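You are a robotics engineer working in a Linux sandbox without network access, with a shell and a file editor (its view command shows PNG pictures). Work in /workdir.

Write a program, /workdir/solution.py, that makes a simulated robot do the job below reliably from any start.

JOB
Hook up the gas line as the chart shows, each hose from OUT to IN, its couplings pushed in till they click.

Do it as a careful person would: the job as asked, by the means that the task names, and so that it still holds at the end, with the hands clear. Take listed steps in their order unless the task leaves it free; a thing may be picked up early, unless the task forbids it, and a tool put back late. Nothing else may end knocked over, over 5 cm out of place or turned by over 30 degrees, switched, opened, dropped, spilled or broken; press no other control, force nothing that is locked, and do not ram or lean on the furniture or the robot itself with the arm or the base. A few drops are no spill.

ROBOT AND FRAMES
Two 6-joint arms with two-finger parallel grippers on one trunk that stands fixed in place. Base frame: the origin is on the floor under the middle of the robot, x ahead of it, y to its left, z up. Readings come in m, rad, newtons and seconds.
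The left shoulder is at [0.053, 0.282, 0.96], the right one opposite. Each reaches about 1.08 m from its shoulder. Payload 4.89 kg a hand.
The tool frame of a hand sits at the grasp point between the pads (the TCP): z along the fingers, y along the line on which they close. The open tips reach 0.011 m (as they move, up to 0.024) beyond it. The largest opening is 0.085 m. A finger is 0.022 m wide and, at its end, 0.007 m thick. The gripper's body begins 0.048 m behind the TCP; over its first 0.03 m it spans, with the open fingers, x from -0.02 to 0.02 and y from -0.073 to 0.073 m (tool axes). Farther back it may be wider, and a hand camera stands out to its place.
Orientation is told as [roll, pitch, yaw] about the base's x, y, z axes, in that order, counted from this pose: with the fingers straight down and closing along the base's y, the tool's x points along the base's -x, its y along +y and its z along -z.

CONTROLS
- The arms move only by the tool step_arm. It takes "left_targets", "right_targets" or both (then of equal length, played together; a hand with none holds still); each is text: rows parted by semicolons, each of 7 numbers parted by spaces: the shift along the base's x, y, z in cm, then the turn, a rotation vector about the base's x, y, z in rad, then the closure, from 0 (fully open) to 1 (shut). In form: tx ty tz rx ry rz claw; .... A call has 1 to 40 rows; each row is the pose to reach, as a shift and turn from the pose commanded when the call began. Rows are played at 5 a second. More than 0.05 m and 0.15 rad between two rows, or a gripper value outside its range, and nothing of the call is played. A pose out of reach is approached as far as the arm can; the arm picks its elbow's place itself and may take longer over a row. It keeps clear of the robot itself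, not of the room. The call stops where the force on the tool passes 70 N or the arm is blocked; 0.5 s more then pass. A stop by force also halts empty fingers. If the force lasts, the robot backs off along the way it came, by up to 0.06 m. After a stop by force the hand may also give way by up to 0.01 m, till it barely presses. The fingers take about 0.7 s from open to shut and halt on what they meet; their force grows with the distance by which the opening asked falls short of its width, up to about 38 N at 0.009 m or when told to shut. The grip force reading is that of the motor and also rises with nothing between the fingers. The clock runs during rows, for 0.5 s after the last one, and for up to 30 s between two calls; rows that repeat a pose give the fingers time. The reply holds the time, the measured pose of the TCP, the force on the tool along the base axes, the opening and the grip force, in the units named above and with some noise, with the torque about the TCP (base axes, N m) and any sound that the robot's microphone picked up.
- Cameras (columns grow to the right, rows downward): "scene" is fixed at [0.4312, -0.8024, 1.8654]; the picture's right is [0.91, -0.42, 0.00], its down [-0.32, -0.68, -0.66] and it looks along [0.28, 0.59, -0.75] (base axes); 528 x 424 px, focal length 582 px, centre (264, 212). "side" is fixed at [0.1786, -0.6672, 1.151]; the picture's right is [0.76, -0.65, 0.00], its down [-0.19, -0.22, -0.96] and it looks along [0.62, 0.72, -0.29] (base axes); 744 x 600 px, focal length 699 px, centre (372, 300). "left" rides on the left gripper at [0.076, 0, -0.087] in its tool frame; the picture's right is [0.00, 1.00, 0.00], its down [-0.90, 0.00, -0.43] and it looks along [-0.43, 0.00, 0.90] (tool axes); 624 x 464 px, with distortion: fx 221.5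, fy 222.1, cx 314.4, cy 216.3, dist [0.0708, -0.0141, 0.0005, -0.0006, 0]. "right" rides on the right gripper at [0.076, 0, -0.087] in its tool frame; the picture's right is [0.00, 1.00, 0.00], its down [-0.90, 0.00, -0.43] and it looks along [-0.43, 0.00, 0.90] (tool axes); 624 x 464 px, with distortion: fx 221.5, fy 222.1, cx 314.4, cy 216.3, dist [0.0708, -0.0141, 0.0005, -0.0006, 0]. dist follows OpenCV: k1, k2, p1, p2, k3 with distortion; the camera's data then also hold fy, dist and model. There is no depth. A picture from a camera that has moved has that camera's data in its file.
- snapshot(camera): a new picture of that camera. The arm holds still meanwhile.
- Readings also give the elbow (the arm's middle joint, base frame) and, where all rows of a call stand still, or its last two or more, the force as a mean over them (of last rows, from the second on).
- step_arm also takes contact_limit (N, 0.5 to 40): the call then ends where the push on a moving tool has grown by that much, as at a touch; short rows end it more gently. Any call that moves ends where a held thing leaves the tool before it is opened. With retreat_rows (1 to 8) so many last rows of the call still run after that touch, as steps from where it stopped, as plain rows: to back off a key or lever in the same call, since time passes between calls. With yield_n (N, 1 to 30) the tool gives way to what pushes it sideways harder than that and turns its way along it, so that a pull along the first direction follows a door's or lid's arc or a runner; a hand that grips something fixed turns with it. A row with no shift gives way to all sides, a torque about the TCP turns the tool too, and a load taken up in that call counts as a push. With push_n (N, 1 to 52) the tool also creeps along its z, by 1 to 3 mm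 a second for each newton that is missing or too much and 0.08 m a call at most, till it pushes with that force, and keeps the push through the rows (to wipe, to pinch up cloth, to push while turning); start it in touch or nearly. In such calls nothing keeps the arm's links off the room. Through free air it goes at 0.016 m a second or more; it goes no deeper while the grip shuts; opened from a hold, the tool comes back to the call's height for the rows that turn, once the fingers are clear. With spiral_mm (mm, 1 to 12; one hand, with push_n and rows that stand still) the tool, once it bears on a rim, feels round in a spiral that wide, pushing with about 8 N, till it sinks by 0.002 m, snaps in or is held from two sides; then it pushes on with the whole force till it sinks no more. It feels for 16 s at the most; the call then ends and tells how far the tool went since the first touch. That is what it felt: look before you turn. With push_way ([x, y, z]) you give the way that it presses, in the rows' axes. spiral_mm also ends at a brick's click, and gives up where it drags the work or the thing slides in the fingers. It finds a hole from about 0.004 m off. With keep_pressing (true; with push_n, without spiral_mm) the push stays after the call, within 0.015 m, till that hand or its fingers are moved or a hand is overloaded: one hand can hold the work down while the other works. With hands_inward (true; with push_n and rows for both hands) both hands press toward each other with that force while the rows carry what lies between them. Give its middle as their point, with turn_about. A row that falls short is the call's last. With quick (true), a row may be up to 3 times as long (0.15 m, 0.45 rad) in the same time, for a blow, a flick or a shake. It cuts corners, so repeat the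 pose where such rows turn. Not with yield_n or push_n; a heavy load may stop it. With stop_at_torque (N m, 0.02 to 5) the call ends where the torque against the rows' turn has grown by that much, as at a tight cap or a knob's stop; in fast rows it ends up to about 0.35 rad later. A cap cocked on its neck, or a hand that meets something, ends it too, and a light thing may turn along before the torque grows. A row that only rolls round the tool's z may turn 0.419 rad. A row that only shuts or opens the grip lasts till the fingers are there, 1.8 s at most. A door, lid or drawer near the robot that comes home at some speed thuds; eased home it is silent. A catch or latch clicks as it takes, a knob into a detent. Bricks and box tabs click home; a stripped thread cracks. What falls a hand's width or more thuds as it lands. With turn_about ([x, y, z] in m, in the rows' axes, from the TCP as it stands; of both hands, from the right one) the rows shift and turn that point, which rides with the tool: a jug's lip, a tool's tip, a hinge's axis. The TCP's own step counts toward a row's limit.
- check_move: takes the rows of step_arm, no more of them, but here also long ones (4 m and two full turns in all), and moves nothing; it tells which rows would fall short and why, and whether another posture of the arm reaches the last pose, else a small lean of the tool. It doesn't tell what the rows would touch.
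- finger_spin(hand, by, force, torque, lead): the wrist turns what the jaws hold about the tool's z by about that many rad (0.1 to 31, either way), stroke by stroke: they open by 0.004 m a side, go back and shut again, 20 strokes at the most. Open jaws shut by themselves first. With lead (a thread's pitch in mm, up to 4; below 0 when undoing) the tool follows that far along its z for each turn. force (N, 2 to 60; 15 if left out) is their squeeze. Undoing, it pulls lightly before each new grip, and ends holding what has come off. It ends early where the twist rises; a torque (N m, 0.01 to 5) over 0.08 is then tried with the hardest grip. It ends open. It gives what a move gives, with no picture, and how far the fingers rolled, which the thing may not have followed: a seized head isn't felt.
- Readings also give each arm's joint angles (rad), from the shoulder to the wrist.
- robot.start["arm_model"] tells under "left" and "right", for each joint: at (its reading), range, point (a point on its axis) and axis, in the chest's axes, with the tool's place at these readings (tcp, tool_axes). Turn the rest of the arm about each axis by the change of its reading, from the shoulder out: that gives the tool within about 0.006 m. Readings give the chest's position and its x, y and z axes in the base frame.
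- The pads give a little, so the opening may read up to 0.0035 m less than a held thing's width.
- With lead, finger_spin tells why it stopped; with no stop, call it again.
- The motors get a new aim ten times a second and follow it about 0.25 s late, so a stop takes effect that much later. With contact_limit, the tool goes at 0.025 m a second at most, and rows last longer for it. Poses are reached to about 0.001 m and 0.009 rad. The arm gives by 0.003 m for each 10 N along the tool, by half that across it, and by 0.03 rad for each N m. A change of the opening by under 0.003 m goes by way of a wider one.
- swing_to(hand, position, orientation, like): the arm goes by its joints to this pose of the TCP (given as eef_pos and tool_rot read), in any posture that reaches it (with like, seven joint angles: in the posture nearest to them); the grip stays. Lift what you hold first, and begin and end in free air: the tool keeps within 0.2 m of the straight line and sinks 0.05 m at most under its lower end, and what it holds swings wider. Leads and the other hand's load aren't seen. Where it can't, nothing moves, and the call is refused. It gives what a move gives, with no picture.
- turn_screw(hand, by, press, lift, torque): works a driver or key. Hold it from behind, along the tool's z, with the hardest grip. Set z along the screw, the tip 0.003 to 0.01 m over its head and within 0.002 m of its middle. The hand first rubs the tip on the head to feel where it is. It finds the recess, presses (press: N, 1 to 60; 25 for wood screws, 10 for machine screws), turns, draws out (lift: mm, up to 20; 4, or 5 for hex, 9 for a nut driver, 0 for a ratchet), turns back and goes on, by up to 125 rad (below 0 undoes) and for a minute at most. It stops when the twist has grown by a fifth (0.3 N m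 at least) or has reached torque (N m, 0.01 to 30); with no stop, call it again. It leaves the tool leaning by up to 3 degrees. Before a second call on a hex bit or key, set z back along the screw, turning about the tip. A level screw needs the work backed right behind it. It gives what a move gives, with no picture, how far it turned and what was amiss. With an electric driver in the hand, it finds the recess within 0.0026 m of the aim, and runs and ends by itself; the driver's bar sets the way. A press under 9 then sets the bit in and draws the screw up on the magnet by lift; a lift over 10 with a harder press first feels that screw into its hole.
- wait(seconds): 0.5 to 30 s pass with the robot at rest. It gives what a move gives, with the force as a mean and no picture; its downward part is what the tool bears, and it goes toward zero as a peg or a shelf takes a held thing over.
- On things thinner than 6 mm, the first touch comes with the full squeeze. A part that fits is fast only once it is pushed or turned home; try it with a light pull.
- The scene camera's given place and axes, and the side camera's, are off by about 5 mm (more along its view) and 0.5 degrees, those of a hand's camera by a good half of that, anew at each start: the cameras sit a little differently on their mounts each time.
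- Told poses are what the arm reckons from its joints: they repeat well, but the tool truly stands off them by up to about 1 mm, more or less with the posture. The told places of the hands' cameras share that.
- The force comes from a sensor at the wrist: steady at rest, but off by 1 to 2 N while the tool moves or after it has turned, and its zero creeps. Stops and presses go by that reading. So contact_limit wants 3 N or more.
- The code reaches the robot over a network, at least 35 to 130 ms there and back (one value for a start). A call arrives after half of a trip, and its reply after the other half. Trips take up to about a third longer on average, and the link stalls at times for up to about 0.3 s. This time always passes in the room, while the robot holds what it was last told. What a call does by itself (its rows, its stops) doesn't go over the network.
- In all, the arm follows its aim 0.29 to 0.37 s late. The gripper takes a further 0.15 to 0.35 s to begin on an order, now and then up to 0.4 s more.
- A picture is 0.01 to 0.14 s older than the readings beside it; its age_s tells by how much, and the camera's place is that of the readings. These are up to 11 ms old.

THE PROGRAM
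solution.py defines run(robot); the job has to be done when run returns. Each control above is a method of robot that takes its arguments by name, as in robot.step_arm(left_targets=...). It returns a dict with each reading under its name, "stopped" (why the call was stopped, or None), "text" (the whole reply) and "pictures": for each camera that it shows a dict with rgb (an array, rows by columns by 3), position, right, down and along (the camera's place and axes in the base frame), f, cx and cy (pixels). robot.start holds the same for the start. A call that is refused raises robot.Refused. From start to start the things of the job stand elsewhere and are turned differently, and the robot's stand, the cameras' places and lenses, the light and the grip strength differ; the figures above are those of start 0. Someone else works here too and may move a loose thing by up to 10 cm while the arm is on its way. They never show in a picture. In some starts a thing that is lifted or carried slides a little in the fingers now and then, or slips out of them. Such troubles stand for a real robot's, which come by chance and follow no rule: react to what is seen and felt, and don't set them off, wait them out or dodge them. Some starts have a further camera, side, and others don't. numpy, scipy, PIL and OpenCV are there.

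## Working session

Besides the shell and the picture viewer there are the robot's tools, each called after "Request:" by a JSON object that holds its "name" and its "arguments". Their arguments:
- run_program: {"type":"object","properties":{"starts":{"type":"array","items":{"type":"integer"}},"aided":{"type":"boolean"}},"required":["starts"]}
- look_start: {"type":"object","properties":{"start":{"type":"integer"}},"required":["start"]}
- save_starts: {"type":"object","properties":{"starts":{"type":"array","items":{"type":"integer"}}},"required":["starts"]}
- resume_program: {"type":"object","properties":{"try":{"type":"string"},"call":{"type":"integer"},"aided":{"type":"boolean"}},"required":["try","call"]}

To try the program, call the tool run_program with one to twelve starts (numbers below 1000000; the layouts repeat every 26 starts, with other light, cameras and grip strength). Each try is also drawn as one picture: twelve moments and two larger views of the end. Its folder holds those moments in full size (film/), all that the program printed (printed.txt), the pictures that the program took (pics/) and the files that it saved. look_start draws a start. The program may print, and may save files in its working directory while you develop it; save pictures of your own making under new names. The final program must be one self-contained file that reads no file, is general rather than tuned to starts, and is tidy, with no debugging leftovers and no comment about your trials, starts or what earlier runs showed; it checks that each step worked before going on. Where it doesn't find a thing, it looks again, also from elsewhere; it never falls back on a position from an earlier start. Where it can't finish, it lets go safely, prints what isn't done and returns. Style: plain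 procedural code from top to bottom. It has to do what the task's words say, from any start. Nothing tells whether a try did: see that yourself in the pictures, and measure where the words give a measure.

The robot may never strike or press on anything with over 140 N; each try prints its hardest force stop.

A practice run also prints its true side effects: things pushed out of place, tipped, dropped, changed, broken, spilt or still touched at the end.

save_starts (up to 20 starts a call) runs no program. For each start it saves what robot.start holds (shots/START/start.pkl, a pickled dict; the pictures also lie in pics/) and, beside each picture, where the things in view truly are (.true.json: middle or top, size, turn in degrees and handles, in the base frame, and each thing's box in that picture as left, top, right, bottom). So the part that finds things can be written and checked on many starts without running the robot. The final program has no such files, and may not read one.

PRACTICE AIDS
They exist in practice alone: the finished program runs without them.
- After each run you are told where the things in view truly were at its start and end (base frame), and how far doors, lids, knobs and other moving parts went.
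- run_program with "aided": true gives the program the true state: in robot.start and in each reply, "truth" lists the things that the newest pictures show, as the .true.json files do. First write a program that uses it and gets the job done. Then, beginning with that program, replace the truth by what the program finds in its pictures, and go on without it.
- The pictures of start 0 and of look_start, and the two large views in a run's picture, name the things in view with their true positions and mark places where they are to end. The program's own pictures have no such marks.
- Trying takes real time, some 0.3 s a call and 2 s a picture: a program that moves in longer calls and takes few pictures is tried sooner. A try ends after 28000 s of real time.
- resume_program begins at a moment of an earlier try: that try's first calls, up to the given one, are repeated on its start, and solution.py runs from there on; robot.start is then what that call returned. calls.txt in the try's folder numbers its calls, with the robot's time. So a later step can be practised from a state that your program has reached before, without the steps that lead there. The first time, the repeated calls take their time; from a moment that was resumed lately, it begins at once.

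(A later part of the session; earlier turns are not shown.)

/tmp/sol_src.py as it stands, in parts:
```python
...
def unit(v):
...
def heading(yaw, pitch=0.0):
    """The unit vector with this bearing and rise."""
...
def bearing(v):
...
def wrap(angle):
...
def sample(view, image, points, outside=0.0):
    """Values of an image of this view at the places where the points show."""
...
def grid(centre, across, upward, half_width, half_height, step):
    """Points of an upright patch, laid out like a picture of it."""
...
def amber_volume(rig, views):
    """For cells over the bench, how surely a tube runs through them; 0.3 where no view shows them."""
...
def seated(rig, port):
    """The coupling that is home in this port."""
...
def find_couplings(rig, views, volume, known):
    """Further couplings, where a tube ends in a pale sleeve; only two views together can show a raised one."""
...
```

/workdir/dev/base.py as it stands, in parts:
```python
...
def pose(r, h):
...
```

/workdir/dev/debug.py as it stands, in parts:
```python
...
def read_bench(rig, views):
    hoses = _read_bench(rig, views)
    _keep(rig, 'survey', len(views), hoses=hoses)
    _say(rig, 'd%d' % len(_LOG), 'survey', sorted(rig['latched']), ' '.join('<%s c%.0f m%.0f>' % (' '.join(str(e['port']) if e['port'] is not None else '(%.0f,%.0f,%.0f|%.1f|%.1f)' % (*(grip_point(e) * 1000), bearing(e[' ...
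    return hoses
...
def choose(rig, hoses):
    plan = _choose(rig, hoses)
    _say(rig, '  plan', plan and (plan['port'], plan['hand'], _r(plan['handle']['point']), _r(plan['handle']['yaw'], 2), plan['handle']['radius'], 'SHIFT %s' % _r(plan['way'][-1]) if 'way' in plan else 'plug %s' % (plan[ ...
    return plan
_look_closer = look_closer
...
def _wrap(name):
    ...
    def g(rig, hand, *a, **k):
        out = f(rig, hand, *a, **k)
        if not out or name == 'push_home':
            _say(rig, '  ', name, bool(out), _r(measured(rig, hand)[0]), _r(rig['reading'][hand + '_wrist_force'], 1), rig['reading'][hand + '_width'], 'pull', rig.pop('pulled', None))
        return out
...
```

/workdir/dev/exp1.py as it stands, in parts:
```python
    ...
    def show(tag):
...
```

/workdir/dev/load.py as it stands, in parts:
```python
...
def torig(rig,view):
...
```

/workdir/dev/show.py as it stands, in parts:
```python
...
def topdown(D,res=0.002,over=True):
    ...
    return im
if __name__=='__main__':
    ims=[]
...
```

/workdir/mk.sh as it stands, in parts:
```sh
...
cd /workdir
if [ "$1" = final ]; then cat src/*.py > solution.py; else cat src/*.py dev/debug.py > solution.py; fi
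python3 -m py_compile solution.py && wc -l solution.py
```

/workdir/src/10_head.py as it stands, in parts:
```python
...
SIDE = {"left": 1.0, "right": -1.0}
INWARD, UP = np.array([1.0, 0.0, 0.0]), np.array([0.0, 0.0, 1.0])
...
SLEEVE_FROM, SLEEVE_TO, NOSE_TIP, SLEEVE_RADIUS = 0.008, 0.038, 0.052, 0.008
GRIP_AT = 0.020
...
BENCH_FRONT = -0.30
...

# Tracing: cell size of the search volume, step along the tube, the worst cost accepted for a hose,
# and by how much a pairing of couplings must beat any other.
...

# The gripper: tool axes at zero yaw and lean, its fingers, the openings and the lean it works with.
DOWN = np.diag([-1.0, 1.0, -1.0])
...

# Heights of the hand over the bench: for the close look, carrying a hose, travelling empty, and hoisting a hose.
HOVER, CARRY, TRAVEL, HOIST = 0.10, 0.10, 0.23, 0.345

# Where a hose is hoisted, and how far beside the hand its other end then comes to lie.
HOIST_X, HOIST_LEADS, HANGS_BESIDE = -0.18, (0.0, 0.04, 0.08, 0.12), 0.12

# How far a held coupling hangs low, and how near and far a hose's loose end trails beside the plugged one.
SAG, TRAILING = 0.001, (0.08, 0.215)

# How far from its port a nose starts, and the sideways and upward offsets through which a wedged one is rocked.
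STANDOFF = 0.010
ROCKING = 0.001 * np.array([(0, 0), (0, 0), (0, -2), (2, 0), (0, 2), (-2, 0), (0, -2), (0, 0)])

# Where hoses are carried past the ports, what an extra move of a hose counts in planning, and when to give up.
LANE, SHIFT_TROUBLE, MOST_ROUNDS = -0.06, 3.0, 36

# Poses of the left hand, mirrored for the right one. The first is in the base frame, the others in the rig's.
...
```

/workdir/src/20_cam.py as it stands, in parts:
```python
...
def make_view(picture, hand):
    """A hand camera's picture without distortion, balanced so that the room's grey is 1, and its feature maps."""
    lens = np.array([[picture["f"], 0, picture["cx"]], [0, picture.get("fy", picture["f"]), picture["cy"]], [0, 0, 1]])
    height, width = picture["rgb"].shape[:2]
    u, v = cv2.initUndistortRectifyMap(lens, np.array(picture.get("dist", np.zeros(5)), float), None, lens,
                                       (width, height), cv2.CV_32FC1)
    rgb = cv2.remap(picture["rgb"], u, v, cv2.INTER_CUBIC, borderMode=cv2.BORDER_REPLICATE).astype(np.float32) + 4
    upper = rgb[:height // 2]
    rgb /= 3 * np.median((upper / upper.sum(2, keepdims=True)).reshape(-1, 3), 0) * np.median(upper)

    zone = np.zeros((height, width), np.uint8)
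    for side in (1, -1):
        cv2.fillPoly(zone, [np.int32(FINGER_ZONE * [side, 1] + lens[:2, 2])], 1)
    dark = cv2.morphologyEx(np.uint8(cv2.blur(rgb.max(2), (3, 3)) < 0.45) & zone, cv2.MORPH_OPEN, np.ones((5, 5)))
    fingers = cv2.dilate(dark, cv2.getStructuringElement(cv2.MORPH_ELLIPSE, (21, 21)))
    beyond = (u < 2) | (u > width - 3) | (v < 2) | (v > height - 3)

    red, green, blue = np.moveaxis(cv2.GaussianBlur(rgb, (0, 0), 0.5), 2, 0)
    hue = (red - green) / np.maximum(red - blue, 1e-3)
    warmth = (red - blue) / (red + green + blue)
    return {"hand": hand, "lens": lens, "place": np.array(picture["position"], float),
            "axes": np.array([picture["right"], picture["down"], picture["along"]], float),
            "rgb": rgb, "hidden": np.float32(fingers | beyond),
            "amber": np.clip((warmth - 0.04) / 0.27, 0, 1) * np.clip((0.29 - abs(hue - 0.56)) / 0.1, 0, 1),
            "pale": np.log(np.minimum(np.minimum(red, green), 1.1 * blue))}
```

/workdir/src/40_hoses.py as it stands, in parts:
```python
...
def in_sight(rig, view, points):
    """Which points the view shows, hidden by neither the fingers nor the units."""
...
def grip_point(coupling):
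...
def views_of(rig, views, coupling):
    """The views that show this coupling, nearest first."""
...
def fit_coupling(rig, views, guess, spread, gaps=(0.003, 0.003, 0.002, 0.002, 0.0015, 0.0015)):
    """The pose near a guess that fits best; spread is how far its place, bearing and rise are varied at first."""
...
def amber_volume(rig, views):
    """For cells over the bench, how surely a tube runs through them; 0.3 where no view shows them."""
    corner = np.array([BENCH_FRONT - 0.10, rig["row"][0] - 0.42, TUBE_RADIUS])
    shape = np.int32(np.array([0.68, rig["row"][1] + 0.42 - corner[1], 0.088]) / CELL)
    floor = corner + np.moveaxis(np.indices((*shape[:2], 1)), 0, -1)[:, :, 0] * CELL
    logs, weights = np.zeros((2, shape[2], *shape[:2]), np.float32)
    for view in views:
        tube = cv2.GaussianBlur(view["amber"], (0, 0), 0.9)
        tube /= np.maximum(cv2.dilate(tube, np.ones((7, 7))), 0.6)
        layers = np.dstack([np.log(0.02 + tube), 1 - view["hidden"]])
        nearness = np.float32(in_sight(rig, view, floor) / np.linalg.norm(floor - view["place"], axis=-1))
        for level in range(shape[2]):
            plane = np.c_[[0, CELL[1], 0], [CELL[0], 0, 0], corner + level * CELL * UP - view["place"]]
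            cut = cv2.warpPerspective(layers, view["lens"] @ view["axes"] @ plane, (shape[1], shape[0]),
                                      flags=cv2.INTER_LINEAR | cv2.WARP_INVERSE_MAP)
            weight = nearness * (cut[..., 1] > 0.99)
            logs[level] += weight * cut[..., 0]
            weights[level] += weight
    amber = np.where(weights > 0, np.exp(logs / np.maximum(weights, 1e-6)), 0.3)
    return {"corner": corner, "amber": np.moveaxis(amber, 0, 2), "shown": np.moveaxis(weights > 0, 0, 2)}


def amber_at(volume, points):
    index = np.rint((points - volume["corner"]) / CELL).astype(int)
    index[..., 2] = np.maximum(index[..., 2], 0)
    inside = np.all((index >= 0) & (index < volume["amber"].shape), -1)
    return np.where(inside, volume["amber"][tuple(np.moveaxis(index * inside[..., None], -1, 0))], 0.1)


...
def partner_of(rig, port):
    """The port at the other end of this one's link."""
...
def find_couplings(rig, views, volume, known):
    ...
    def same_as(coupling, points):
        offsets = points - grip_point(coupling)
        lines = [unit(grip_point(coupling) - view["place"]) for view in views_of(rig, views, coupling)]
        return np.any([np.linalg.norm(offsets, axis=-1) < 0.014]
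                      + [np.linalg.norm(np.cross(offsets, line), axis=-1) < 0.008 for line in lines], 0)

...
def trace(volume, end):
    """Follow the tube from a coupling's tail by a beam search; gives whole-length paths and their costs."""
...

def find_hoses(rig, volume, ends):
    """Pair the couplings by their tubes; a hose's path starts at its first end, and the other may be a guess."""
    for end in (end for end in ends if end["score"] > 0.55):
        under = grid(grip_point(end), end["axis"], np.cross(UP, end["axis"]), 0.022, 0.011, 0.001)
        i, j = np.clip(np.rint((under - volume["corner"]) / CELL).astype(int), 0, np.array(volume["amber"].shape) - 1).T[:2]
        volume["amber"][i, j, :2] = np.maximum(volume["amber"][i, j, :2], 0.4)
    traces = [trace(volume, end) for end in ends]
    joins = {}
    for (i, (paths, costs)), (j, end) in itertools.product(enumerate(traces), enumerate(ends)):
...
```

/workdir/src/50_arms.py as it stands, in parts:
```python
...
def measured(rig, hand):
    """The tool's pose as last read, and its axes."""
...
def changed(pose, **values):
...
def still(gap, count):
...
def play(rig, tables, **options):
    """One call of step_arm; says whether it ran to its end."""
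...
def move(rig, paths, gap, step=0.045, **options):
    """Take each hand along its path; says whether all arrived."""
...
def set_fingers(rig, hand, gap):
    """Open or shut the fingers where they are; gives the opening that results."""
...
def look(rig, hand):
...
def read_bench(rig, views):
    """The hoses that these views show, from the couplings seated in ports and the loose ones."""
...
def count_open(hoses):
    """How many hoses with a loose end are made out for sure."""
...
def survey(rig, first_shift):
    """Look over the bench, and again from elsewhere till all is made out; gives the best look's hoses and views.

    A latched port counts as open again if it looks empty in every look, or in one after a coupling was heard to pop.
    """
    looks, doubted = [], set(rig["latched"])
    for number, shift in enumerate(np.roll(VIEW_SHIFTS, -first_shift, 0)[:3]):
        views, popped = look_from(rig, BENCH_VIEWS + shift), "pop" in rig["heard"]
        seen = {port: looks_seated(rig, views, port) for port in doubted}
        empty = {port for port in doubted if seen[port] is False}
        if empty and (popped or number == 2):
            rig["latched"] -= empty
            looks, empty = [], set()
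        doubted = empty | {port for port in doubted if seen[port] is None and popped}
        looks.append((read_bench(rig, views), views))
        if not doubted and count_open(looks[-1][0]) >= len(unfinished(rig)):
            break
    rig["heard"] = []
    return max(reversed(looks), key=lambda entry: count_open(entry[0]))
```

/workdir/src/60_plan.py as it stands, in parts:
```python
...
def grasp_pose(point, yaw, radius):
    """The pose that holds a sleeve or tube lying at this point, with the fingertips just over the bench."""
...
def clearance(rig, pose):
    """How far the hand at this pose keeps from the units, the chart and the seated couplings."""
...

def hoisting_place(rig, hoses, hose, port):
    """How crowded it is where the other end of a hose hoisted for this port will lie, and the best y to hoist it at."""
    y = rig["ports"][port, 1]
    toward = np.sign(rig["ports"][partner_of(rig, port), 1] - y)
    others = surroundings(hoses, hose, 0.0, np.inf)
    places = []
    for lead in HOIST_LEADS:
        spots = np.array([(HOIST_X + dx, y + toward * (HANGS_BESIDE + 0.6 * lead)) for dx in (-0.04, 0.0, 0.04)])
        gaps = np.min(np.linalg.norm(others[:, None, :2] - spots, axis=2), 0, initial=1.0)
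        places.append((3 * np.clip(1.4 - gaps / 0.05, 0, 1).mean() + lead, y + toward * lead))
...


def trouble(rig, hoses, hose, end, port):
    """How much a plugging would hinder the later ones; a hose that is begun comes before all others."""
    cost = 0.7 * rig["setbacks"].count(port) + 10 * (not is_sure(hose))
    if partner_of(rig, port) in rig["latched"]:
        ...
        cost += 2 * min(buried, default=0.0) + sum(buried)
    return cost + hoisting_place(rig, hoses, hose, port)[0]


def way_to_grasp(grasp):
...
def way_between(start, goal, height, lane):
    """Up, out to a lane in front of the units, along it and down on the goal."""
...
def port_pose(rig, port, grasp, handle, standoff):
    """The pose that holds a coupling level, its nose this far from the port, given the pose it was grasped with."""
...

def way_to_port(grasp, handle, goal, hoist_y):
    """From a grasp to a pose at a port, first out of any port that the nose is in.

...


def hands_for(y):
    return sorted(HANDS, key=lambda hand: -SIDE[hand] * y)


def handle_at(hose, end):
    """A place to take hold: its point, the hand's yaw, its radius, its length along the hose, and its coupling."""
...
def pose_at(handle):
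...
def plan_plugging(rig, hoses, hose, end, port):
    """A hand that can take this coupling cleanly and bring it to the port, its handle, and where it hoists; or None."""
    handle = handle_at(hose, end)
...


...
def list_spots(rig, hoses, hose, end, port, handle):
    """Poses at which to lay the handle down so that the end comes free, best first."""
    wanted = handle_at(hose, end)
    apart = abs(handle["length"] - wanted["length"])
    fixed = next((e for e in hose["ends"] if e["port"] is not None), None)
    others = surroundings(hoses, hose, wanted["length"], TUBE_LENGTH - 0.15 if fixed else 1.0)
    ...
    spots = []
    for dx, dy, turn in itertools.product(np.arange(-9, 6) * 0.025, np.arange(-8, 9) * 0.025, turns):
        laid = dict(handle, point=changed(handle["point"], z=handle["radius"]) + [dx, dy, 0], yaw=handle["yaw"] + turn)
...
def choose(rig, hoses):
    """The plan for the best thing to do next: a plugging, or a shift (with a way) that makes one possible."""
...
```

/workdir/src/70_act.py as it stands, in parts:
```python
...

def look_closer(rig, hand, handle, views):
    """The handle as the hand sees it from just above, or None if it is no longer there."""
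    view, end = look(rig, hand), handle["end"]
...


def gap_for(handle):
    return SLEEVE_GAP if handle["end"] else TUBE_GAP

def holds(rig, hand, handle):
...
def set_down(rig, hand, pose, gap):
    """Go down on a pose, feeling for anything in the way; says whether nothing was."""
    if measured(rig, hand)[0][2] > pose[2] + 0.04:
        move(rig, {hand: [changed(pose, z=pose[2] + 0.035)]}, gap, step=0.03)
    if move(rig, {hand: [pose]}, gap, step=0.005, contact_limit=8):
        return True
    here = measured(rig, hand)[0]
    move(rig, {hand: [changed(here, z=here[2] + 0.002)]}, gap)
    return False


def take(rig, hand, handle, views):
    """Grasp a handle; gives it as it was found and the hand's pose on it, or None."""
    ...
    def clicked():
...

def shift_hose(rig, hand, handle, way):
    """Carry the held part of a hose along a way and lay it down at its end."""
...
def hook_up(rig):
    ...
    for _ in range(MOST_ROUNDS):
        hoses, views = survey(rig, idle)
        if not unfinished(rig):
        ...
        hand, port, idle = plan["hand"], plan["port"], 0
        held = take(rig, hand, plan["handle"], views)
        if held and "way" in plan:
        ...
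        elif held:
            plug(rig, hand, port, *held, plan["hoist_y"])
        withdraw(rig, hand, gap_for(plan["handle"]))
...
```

View /workdir/v/a.png

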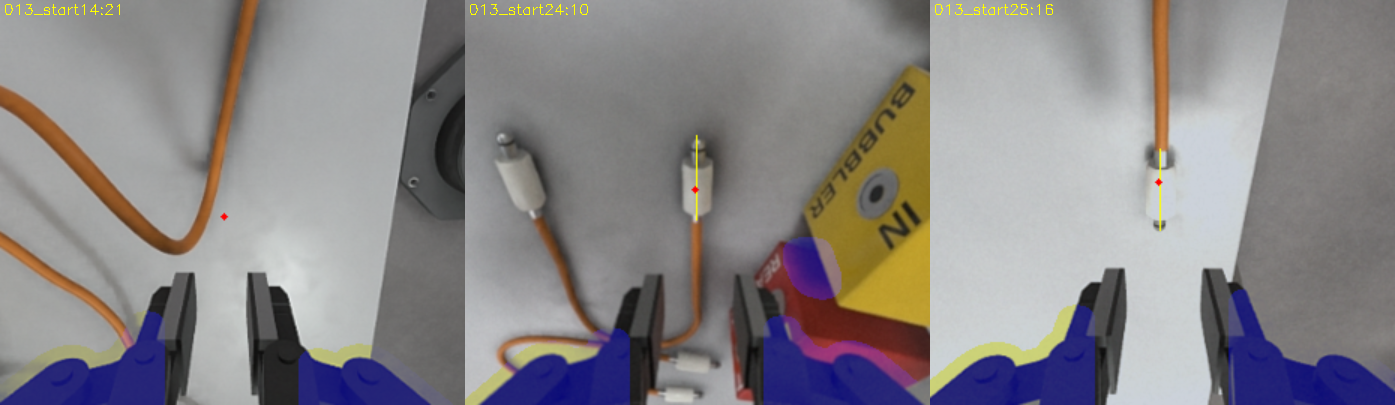

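```bash
cd /workdir && cat > dev/ed.py <<'E'
def sub(f,a,b,n=1):
    s=open(f).read(); assert s.count(a)>=1,(f,a); open(f,'w').write(s.replace(a,b,n))
def between(f,a,b,new):
    s=open(f).read(); i=s.index(a); j=s.index(b,i) if b else len(s); open(f,'w').write(s[:i]+new+s[j:])
E
cat > dev/t_find.py <<'E'
exec(open('dev/load.py').read())
# t_find.py step runs...: couplings found against the truth
files=[f for a in sys.argv[2:] for f in sorted(glob.glob('runs/'+a+'*/d*_survey.pkl'))][::int(sys.argv[1])]
S=[];F=[];E=[];miss=[]
for f in files:
    D=pickle.load(open(f,'rb')); rig=D['rig']; views=[torig(rig,make_view(p,h)) for h,p,t in D['raw']]
    P=np.unique(np.array([t['centre'] for h,p,T in D['raw'] for t in T if t['name']=='hose coupling']),axis=0); P=(P-rig['origin'])@rig['axes'].T
    known=[seated(rig,p) for p in sorted(rig['latched'])]; vol=amber_volume(rig,views); found=find_couplings(rig,views,vol,known)
    mids=np.array([e['tail']+0.026*e['axis'] for e in found+known])
    for e,m in zip(found,mids):
        d=np.linalg.norm(P-m,axis=1)
        if d.min()<0.008: S.append(e['score']); E.append(m-P[d.argmin()])
        else: F.append(e['score'])
    miss+=[f[9:-11] for p in P if p[2]>0 and np.linalg.norm(mids-p,axis=1).min()>0.008]
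print(len(files),'true',len(S),np.percentile(S,[0,1,5,25,50]).round(2),'false',len(F),np.sort(F)[-5:].round(2),'err',(np.std(E,0)*1000).round(2),'missed',len(miss))
E
python3 dev/t_find.py 7 011 013 &
sleep 2; python3 - <<'E'
exec(open('dev/ed.py').read())
f='src/20_cam.py'
sub(f,'''    return {"hand": hand, "lens"''','''    creamy = np.clip(cv2.GaussianBlur(np.clip(warmth, -0.03, 0.04), (0, 0), 0.7), -0.005, 0.02)
    return {"hand": hand, "lens"''')
sub(f,'''1.1 * blue))}''','''1.1 * blue)) + 12 * creamy}''')
E
python3 dev/t_find.py 7 011 013; wait; python3 dev/showclose.py 013_start4:16 013_start5:6 013_start25:16
```

```text
57 true 176 [0.33 0.41 0.72 0.86 0.92] false 68 [0.99 0.99 0.99 1.   1.  ] err [0.86 0.78 0.92] missed 15
57 true 178 [0.32 0.35 0.7  0.89 0.95] false 34 [0.99 0.99 1.   1.   1.01] err [1.05 0.95 1.06] missed 13
013_start4:16 0.9667993434165048 1
013_start5:6 0.7505661723863257 1
013_start25:16 0.3609664945885902 1
```

```bash
cd /workdir && grep -n "creamy" src/20_cam.py && grep -n "def push_home\|ROCKING\|HOIST" src/*.py | head -20; cat > /tmp/f.py <<'E'
exec(open('dev/load.py').read())
files=[f for a in ('011','013') for f in sorted(glob.glob('runs/'+a+'*/d*_survey.pkl'))][::7]
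for f in files:
    D=pickle.load(open(f,'rb')); rig=D['rig']; views=[torig(rig,make_view(p,h)) for h,p,t in D['raw']]
    P=np.unique(np.array([t['centre'] for h,p,T in D['raw'] for t in T if t['name']=='hose coupling']),axis=0); P=(P-rig['origin'])@rig['axes'].T
    known=[seated(rig,p) for p in sorted(rig['latched'])]; vol=amber_volume(rig,views); found=find_couplings(rig,views,vol,known)
    for e in found:
        m=e['tail']+0.026*e['axis']; d=np.linalg.norm(P-m,axis=1)
        if d.min()>=0.008 and e['score']>0.45: print(f[9:-11],np.round(m*1000).astype(int).tolist(),round(e['score'],2),'nearest',int(d.min()*1000),'listed',len(P))
E
python3 /tmp/f.py
```

```text
92:    creamy = np.clip(cv2.GaussianBlur(np.clip(warmth, -0.03, 0.04), (0, 0), 0.7), -0.005, 0.02)
97:            "pale": np.log(np.minimum(np.minimum(red, green), 1.1 * blue)) + 12 * creamy}
src/10_head.py:51:HOVER, CARRY, TRAVEL, HOIST = 0.10, 0.10, 0.23, 0.345
src/10_head.py:54:HOIST_X, HOIST_LEADS, HANGS_BESIDE = -0.18, (0.0, 0.04, 0.08, 0.12), 0.12
src/10_head.py:61:ROCKING = 0.001 * np.array([(0, 0), (0, 0), (0, -2), (2, 0), (0, 2), (-2, 0), (0, -2), (0, 0)])
src/60_plan.py:93:    for lead in HOIST_LEADS:
src/60_plan.py:94:        spots = np.array([(HOIST_X + dx, y + toward * (HANGS_BESIDE + 0.6 * lead)) for dx in (-0.04, 0.0, 0.04)])
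src/60_plan.py:143:    return [start, changed(start, z=CARRY), changed(start, x=HOIST_X, z=HOIST), changed(goal, x=HOIST_X, y=hoist_y, z=HOIST),
src/70_act.py:62:def push_home(rig, hand, ready, reach_mm):
src/70_act.py:75:        rocking = [changed(here, y=ready[1] + dy, z=ready[2] + SAG + dz) for dy, dz in ROCKING]
start1/d48 [-9, 24, 8] 0.76 nearest 38 listed 8
start16/d03 [55, -341, 14] 1.01 nearest 8 listed 8
start5/d18 [-8, 24, 8] 0.71 nearest 37 listed 8
start5/d18 [-19, 112, 35] 0.84 nearest 10 listed 8
start14/d24 [-15, 3, 26] 0.93 nearest 19 listed 8
start14/d42 [-8, 18, 8] 1.0 nearest 39 listed 8
start14/d42 [-19, 26, 29] 0.47 nearest 19 listed 8
start5/d69 [-8, 18, 8] 0.99 nearest 39 listed 8
start7/d17 [-8, 18, 8] 1.0 nearest 40 listed 8
start7/d45 [-8, 17, 8] 0.99 nearest 40 listed 8
start7/d53 [-8, 18, 8] 0.99 nearest 40 listed 8
```

```bash
cd /workdir && python3 - <<'E'
exec(open('dev/ed.py').read())
f='src/40_hoses.py'
sub(f,'''for view in views_of(rig, views, coupling)]
        return np.any(''','''for view in views if in_sight(rig, view, coupling["tail"])]
        return np.any(''')
sub(f,'''    return np.where(inside, volume["amber"][tuple(np.moveaxis(index * inside[..., None], -1, 0))], 0.1)
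''','''    amber = np.where(inside, volume["amber"][tuple(np.moveaxis(index * inside[..., None], -1, 0))], 0.1)
    return np.where(points[..., 0] < BENCH_FRONT, np.maximum(amber, UNSEEN), amber)


def paint_volume(volume, points, levels, change):
    """Change the cells over these points, up to so many levels."""
    index = np.clip(np.rint((points - volume["corner"]) / CELL).astype(int), 0, np.array(volume["amber"].shape) - 1)
    cells = index[..., 0], index[..., 1], slice(levels)
    volume["amber"][cells] = change(volume["amber"][cells])
''')
sub(f,'''"""For cells over the bench, how surely a tube runs through them; 0.3 where no view shows them."""''','''"""For cells over the bench, how surely a tube runs through them."""''')
sub(f,"np.maximum(weights, 1e-6)), 0.3)","np.maximum(weights, 1e-6)), UNSEEN)")
between(f,"def find_hoses",None,'''def join(paths, costs, end):
    """The cost and the path of the trace that best arrives at this coupling."""
    miss = paths[:, -1] - end["tail"]
    along = miss @ end["axis"]
    aside = np.linalg.norm((miss - along[:, None] * end["axis"]) * [1, 1, 0.5], axis=1)
    askew = np.linalg.norm(unit(paths[:, -1] - paths[:, -2]) - end["axis"], axis=1)
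    total = costs + (along / 0.012) ** 2 + (aside / 0.006) ** 2 + 3 * askew ** 2
    return total.min(), paths[np.argmin(total)]


def pair_up(rig, volume, ends):
    """The hoses that best pair these couplings, each with the margin by which it beats any pairing without it.

    When all couplings are in sight, two that are left over make a hose even if their tube can't be followed.
    """
    traces = [trace(volume, end) for end in ends]
    clear = [end["score"] > CLEAR_SCORE for end in ends]
    finished = {port for link in rig["links"] if set(link) <= rig["latched"] for port in link}
    pairs = {}
    for i, j in itertools.combinations(range(len(ends)), 2):
        (cost, path, a, b), back = sorted([(*join(*traces[a], ends[b]), a, b) for a, b in ((i, j), (j, i))], key=lambda way: way[0])
        cost += min(back[0] - cost, 6.0) / 2
        ports = {ends[i]["port"], ends[j]["port"]}
        allowed = any(ports == set(link) for link in rig["links"]) or (None in ports and not ports & finished)
        left_over = clear[i] and clear[j] and sum(clear) == len(rig["ports"])
        if allowed and (cost < WORST_TRACE or left_over or ports <= finished):
            doubt = sum(40 * max(0.7 - ends[k]["score"], 0) for k in (i, j))
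            pairs[i, j] = {"ends": [ends[a], ends[b]], "path": path, "cost": min(cost, WORST_TRACE) + doubt}
    plans = [()]
    for pair in pairs:
        plans += [plan + (pair,) for plan in plans if len(plan) < len(rig["links"]) and not set(pair) & set(sum(plan, ()))]
    worth = np.array([sum(WORST_TRACE + 10 - pairs[pair]["cost"] for pair in plan) for plan in plans])
    return [dict(pairs[pair], margin=worth.max() - max(w for w, plan in zip(worth, plans) if pair not in plan))
            for pair in plans[np.argmax(worth)]]


def find_hoses(rig, volume, ends):
    """The hoses of these couplings; a path starts at its hose's first end, and the other end may be a guess."""
    for end in (end for end in ends if end["score"] > CLEAR_SCORE):
        under = grid(grip_point(end), end["axis"], np.cross(UP, end["axis"]), 0.022, 0.011, 0.001)
        paint_volume(volume, under, 2, lambda amber: np.maximum(amber, 0.4))
    hoses = [dict(hose, shown=amber_at(volume, hose["path"]) > 0.45) for hose in pair_up(rig, volume, ends)]
    for hose in (hose for hose in hoses if hose["cost"] < WORST_TRACE):
        for a, b in zip(hose["path"], hose["path"][1:]):
            around = grid((a + b) / 2, unit(b - a), np.cross(UP, unit(b - a)), 0.006, 0.007, 0.001)
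            paint_volume(volume, around, None, lambda amber: np.minimum(amber, UNSEEN))
    unpaired = [end for end in ends if not any(end is other for hose in hoses for other in hose["ends"])]
    for end in sorted(unpaired, key=lambda end: (end["port"] is None, -end["score"]))[:len(rig["ports"]) - 2 * len(hoses)]:
        paths, costs = trace(volume, end)
        guess = {"tail": paths[0, -1], "axis": unit(paths[0, -1] - paths[0, -2]), "port": None, "score": 0.0}
        hoses.append({"ends": [end, guess], "path": paths[0], "cost": costs[0], "margin": 0.0,
                      "shown": amber_at(volume, paths[0]) > 0.45})
    return hoses

''')
f='src/10_head.py'
between(f,"# Tracing:","# The gripper:",'''# Tracing: cell size of the search volume, what a cell counts that no view shows, and the step along the tube.
CELL, UNSEEN, TRACE_STEP = np.array([0.002, 0.002, 0.004]), 0.3, 0.01

# The score of a clearly seen coupling, the worst cost accepted for a hose, and by how much it must beat any other.
CLEAR_SCORE, WORST_TRACE, SURE_MARGIN = 0.55, 45.0, 6.0

''')
between(f,"# Heights of the hand","# Where hoses are carried past",'''# Heights of the hand over the bench: for the close look, carrying a hose, travelling empty, and hoisting a hose.
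HOVER, CARRY, TRAVEL, HOIST = 0.10, 0.10, 0.23, 0.355

# A hoisted hose is drawn along the row for a stretch, and lowered when the hand is some lead short of the port.
HOIST_X, HOIST_STRETCH, HOIST_LEADS = -0.11, 0.19, (0.02, 0.06, 0.10)

# Its other end then lies so far behind and beside the place from which it was lowered.
HANGS_BEHIND, HANGS_BESIDE = 0.07, 0.09

# How near and far a loose end lies at rest beside its hose's plugged end.
TRAILING = (0.08, 0.215)

# How far from its port a nose starts, how far a held coupling hangs low, and how far the hand rises as it pushes.
STANDOFF, SAG, PUSH_RISE = 0.010, 0.001, 0.0016

''')
f='src/60_plan.py'
sub(f,'''        spots = np.array([(HOIST_X + dx, y + toward * (HANGS_BESIDE + 0.6 * lead)) for dx in (-0.04, 0.0, 0.04)])
        gaps = np.min(np.linalg.norm(others[:, None, :2] - spots, axis=2), 0, initial=1.0)
        places.append((3 * np.clip(1.4 - gaps / 0.05, 0, 1).mean() + lead, y + toward * lead))
''','''        spots = np.array([(HOIST_X - HANGS_BEHIND + dx, y + toward * (lead + HANGS_BESIDE)) for dx in (-0.02, 0.0, 0.02)])
        gaps = np.min(np.linalg.norm(others[:, None, :2] - spots, axis=2), 0, initial=1.0)
        places.append((3 * np.clip(1.4 - gaps / 0.05, 0, 1).mean() + lead, (y + toward * (lead + HOIST_STRETCH), y + toward * lead)))
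''')
sub(f,'''def hoisting_place(rig, hoses, hose, port):
    """How crowded it is where the other end of a hose hoisted for this port will lie, and the best y to hoist it at."""
    y = rig["ports"][port, 1]
    toward = np.sign(rig["ports"][partner_of(rig, port), 1] - y)
''','''def toward_partner(rig, port):
    return np.sign(rig["ports"][partner_of(rig, port), 1] - rig["ports"][port, 1])


def best_hoist(rig, hoses, hose, port):
    """How crowded it is where a hoisted hose's other end will lie, and the stretch (y from, y to) that is best for it."""
    y, toward = rig["ports"][port, 1], toward_partner(rig, port)
''')
sub(f,"    return cost + hoisting_place(rig, hoses, hose, port)[0]\n",'''    astray = toward_partner(rig, port) * (rig["ports"][port, 1] - hose["path"][:, 1].mean())
    return cost + 8 * max(astray, 0) + best_hoist(rig, hoses, hose, port)[0]
''')
between(f,"def way_to_port","def hands_for",'''def way_to_port(grasp, handle, goal, stretch):
    """From a grasp to a pose at a port, first out of any port that the nose is in.

    With a stretch, the hose is hoisted and drawn along it. That frees it of the others and lays its other end on top.
    """
    nose = handle["point"] + (NOSE_TIP - GRIP_AT) * handle["end"]["axis"]
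    start = changed(grasp, x=grasp[0] - (nose[0] + 0.008) * (0 < nose[0] < 0.02 and nose[2] > 0.03))
    if stretch is None:
        return [start] + way_between(start, goal, CARRY, LANE)
    return [start, changed(start, z=CARRY), changed(start, x=HOIST_X, z=HOIST),
            *[changed(goal, x=HOIST_X, y=y, z=HOIST) for y in stretch],
            changed(goal, x=HOIST_X, z=CARRY), changed(goal, z=CARRY), goal]


''')
s=open(f).read().replace("hoisting_place","best_hoist").replace("hoist_y","stretch").replace("and where it hoists; or None","and its stretch; or None"); open(f,'w').write(s)
sub(f,"np.arange(-9, 6) * 0.025","np.arange(-9, 9) * 0.025")
sub(f,'''    wanted = handle_at(hose, end)
    apart''','''    wanted = handle_at(hose, end)
    wanted["point"][0] = max(wanted["point"][0], BENCH_FRONT - 0.10)
    apart''')
f='src/70_act.py'
between(f,"def look_closer","def gap_for",'''def look_closer(rig, hand, handle):
    """The handle as the hand sees it from just above, or None if it is no longer there."""
    view, point, end = look(rig, hand), handle["point"], handle["end"]
    if end is None:
        across = heading(handle["yaw"] + np.pi / 2)
        amber = sample(view, view["amber"], grid(point, across, heading(handle["yaw"]), 0.008, 0.006, 0.001)).mean(0)
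        if amber.max() < 0.6:
            return None
        return dict(handle, point=point + across * np.average(np.linspace(-0.008, 0.008, 17), weights=amber ** 2))
    if point[2] < 2 * SLEEVE_RADIUS:  # it rests on the bench: flat, or on its sleeve's front edge
        dip = -end["axis"][2] * (end["axis"][2] < -0.07)
        axis = heading(bearing(end["axis"]), -dip)
        end = dict(end, axis=axis, tail=changed(point, z=SLEEVE_RADIUS + (SLEEVE_TO - GRIP_AT) * dip) - GRIP_AT * axis)
    fit = fit_coupling(rig, [view], end, [0.004, 0.004, 0, 0.1, 0])
    if fit["score"] < 0.3 or np.linalg.norm(grip_point(fit) - point) > 0.012:
        return None
    return dict(handle, point=grip_point(fit), yaw=handle["yaw"] + wrap(bearing(fit["axis"]) - bearing(end["axis"])), end=fit)


''')
between(f,"def take(","def shift_hose",'''def take(rig, hand, planned):
    """Look at a handle again and grasp it; gives it as it was found and the hand's pose on it, or None."""
    gap, (high, hover, _) = gap_for(planned), way_to_grasp(pose_at(planned))
    handle = None
    for way in ([high, hover], [changed(hover, x=hover[0] - 0.04, z=hover[2] + 0.03)]):
        if handle is None and move(rig, {hand: way}, gap):
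            handle = look_closer(rig, hand, planned)
    if handle is None or clearance(rig, pose_at(handle)) < 0.002:
        return None
    low = changed(handle["point"], z=max(handle["point"][2] - 0.003, handle["radius"]))
    set_down(rig, hand, pose_at(dict(handle, point=low)), gap)
    if measured(rig, hand)[0][2] > pose_at(handle)[2] + 0.003:
        return None
    set_fingers(rig, hand, 0.0)
    return (handle, measured(rig, hand)[0]) if holds(rig, hand, handle) else None


def push_home(rig, hand, reach_mm):
    """Feel the nose into the port and push; says whether it clicked."""
    if rig["heard"][-1:] != ["snap"]:
        play(rig, {hand: still(0.0, 2)}, push_n=22, push_way=rig["axes"][0].tolist(), spiral_mm=reach_mm)
    return rig["heard"][-1:] == ["snap"]


def plug(rig, hand, port, handle, grasp, stretch):
    """Carry the held coupling to the port and latch it; if that fails, lay it down again.

    A nose that goes in and wedges is aslant, by as much as the hand had to rise or sink to find the bore.
    """
    ready = port_pose(rig, port, grasp, handle, STANDOFF)
    arrived = move(rig, {hand: way_to_port(grasp, handle, ready, stretch)[:-1]}, 0.0, step=0.025)
    for reach_mm in (7, 9, 11):
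        if not (arrived and holds(rig, hand, handle) and move(rig, {hand: [ready]}, 0.0, step=0.005, contact_limit=12)):
            break
        if push_home(rig, hand, reach_mm):
            rig["latched"].add(port)
            return True
        here = measured(rig, hand)[0]
        arrived = move(rig, {hand: [changed(here, x=ready[0], lean=ready[4])]}, 0.0, step=0.004)
        if here[0] > ready[0] + STANDOFF + 0.003:
            slant = np.clip((here[2] - ready[2] - PUSH_RISE) / (NOSE_TIP - GRIP_AT), -0.2, 0.2)
            handle = dict(handle, end={"axis": heading(0.0, np.arcsin(handle["end"]["axis"][2]) - slant)})
            ready = port_pose(rig, port, grasp, handle, STANDOFF)
    if rig["reading"][hand + "_width"] > 0.003:
        here = measured(rig, hand)[0]
        clear = changed(here, x=min(here[0], ready[0] - 0.01))
        spot = grasp_pose(changed(handle["point"], x=min(handle["point"][0], -0.08), z=SLEEVE_RADIUS), grasp[3], SLEEVE_RADIUS)
        if move(rig, {hand: [clear] + way_between(clear, spot, CARRY, LANE)[:-1]}, 0.0, step=0.025):
            set_down(rig, hand, spot, 0.0)
    return False


''')
sub(f,'''    if measured(rig, hand)[0][2] > pose[2] + 0.04:
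        move(rig, {hand: [changed(pose, z=pose[2] + 0.035)]}, gap, step=0.03)
''','''    here = measured(rig, hand)[0]
    if here[2] > pose[2] + 0.04:
        move(rig, {hand: [changed(pose, z=here[2]), changed(pose, z=pose[2] + 0.035)]}, gap, step=0.03)
''')
sub(f,'take(rig, hand, plan["handle"], views)','take(rig, hand, plan["handle"])')
sub(f,'plan["hoist_y"]','plan["stretch"]')
sub(f,"hoses, views = survey(rig, idle)","hoses = survey(rig, idle)")
f='src/50_arms.py'
sub(f,"gives the best look's hoses and views.","gives the hoses of the best look.")
sub(f,"looks.append((read_bench(rig, views), views))","looks.append(read_bench(rig, views))")
sub(f,"count_open(looks[-1][0])","count_open(looks[-1])")
sub(f,"max(reversed(looks), key=lambda entry: count_open(entry[0]))","max(reversed(looks), key=count_open)")
f='dev/debug.py'
sub(f,"(plan['hoist_y'] and round(float(plan['hoist_y'] - rig","(plan['stretch'] and round(float(plan['stretch'][1] - rig")
sub(f,"def look_closer(rig, hand, handle, views):\n    new = _look_closer(rig, hand, handle, views)","def look_closer(rig, hand, handle):\n    new = _look_closer(rig, hand, handle)")
sub(f,", 'pull', rig.pop('pulled', None))",")")
E
./mk.sh; cat > dev/t_bench.py <<'E'
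exec(open('dev/load.py').read())
exec(open('dev/show.py').read().split("if __name__")[0].split("\n",1)[1])
def in_reach(rig,hand,path): return all(np.hypot(p[0]+0.869-0.053,p[1]-0.282*SIDE[hand])<0.945 for p in path)
ims=[]
for a in sys.argv[1:]:
    d,k=a.split(':'); f=sorted(glob.glob('runs/%s/d*_survey.pkl'%d))[-1] if k=='last' else 'runs/%s/d%02d_survey.pkl'%(d,int(k))
    D=pickle.load(open(f,'rb')); rig=D['rig']; rig['setbacks']=[]; views=[torig(rig,make_view(p,h)) for h,p,t in D['raw']]
    D['hoses']=hoses=read_bench(rig,views); plan=choose(rig,hoses)
    print(a,' '.join('<%s c%.0f m%.0f>' % (' '.join(str(e['port']) if e['port'] is not None else '(%.0f,%.0f,%.0f|%.1f|%.1f)' % (*(grip_point(e) * 1000), bearing(e['axis']), e['score']) for e in h['ends']), h['cost'], h['margin']) for h in hoses))
    print('   ',plan and (plan['port'],plan['hand'],plan['handle']['point'].round(3),plan['way'][-1].round(2) if 'way' in plan else 'plug'))
    im=topdown(D); cv2.putText(im,a,(3,14),0,0.5,(255,255,0),1); ims.append(im)
n=3 if len(ims)>4 else 2; ims+=[ims[0]*0]*(-len(ims)%n)
Image.fromarray(np.vstack([np.hstack(ims[i:i+n]) for i in range(0,len(ims),n)])).save('v/a.png')
E
python3 dev/t_bench.py 013_start7:last 013_start7:56 013_start24:last 013_start24:34 011_start1:last 013_start5:69
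```

```text
1271 solution.py
013_start7:last <1 4 c16 m39> <6 2 c25 m30> <5 7 c25 m30> <3 (-409,153,3|2.4|0.0) c26 m0>
    (0, 'left', array([-0.297,  0.053,  0.003]), array([-0.15,  0.08,  0.02, -0.55,  0.  ]))
013_start7:56 <1 4 c16 m39> <2 6 c20 m35> <5 7 c23 m32> <3 (-431,121,3|2.7|0.0) c28 m0>
    (0, 'left', array([-0.298,  0.053,  0.003]), array([-0.15,  0.08,  0.02, -0.39,  0.  ]))
013_start24:last <3 0 c17 m38> <1 4 c15 m40> <6 2 c20 m35> <7 (-257,-247,8|-2.5|1.0) c45 m10>
    (5, 'right', array([-0.257, -0.247,  0.008]), 'plug')
013_start24:34 <0 3 c16 m39> <1 4 c16 m39> <6 2 c18 m37> <7 (-258,-246,8|-2.5|1.0) c45 m10>
    (5, 'right', array([-0.258, -0.246,  0.008]), 'plug')
011_start1:last <0 3 c16 m39> <1 4 c15 m40> <(-180,-65,9|1.1|1.0) (-18,-159,9|0.4|0.9) c9 m8> <6 (-428,-198,3|2.8|0.0) c29 m0> <(-2,-126,46|1.8|0.3) (37,-35,1|2.0|0.0) c49 m0>
    (2, 'right', array([-0.297, -0.25 ,  0.003]), array([-0.15, -0.35,  0.02, -0.32,  0.  ]))
013_start5:69 <0 3 c25 m30> <4 1 c45 m10> <6 (-243,-76,8|1.6|0.9) c10 m6> <7 (-231,-302,8|-1.7|1.0) c45 m6>
    (5, 'right', array([-0.231, -0.302,  0.008]), array([-0.15, -0.13,  0.03,  3.05,  0.3 ]))
```

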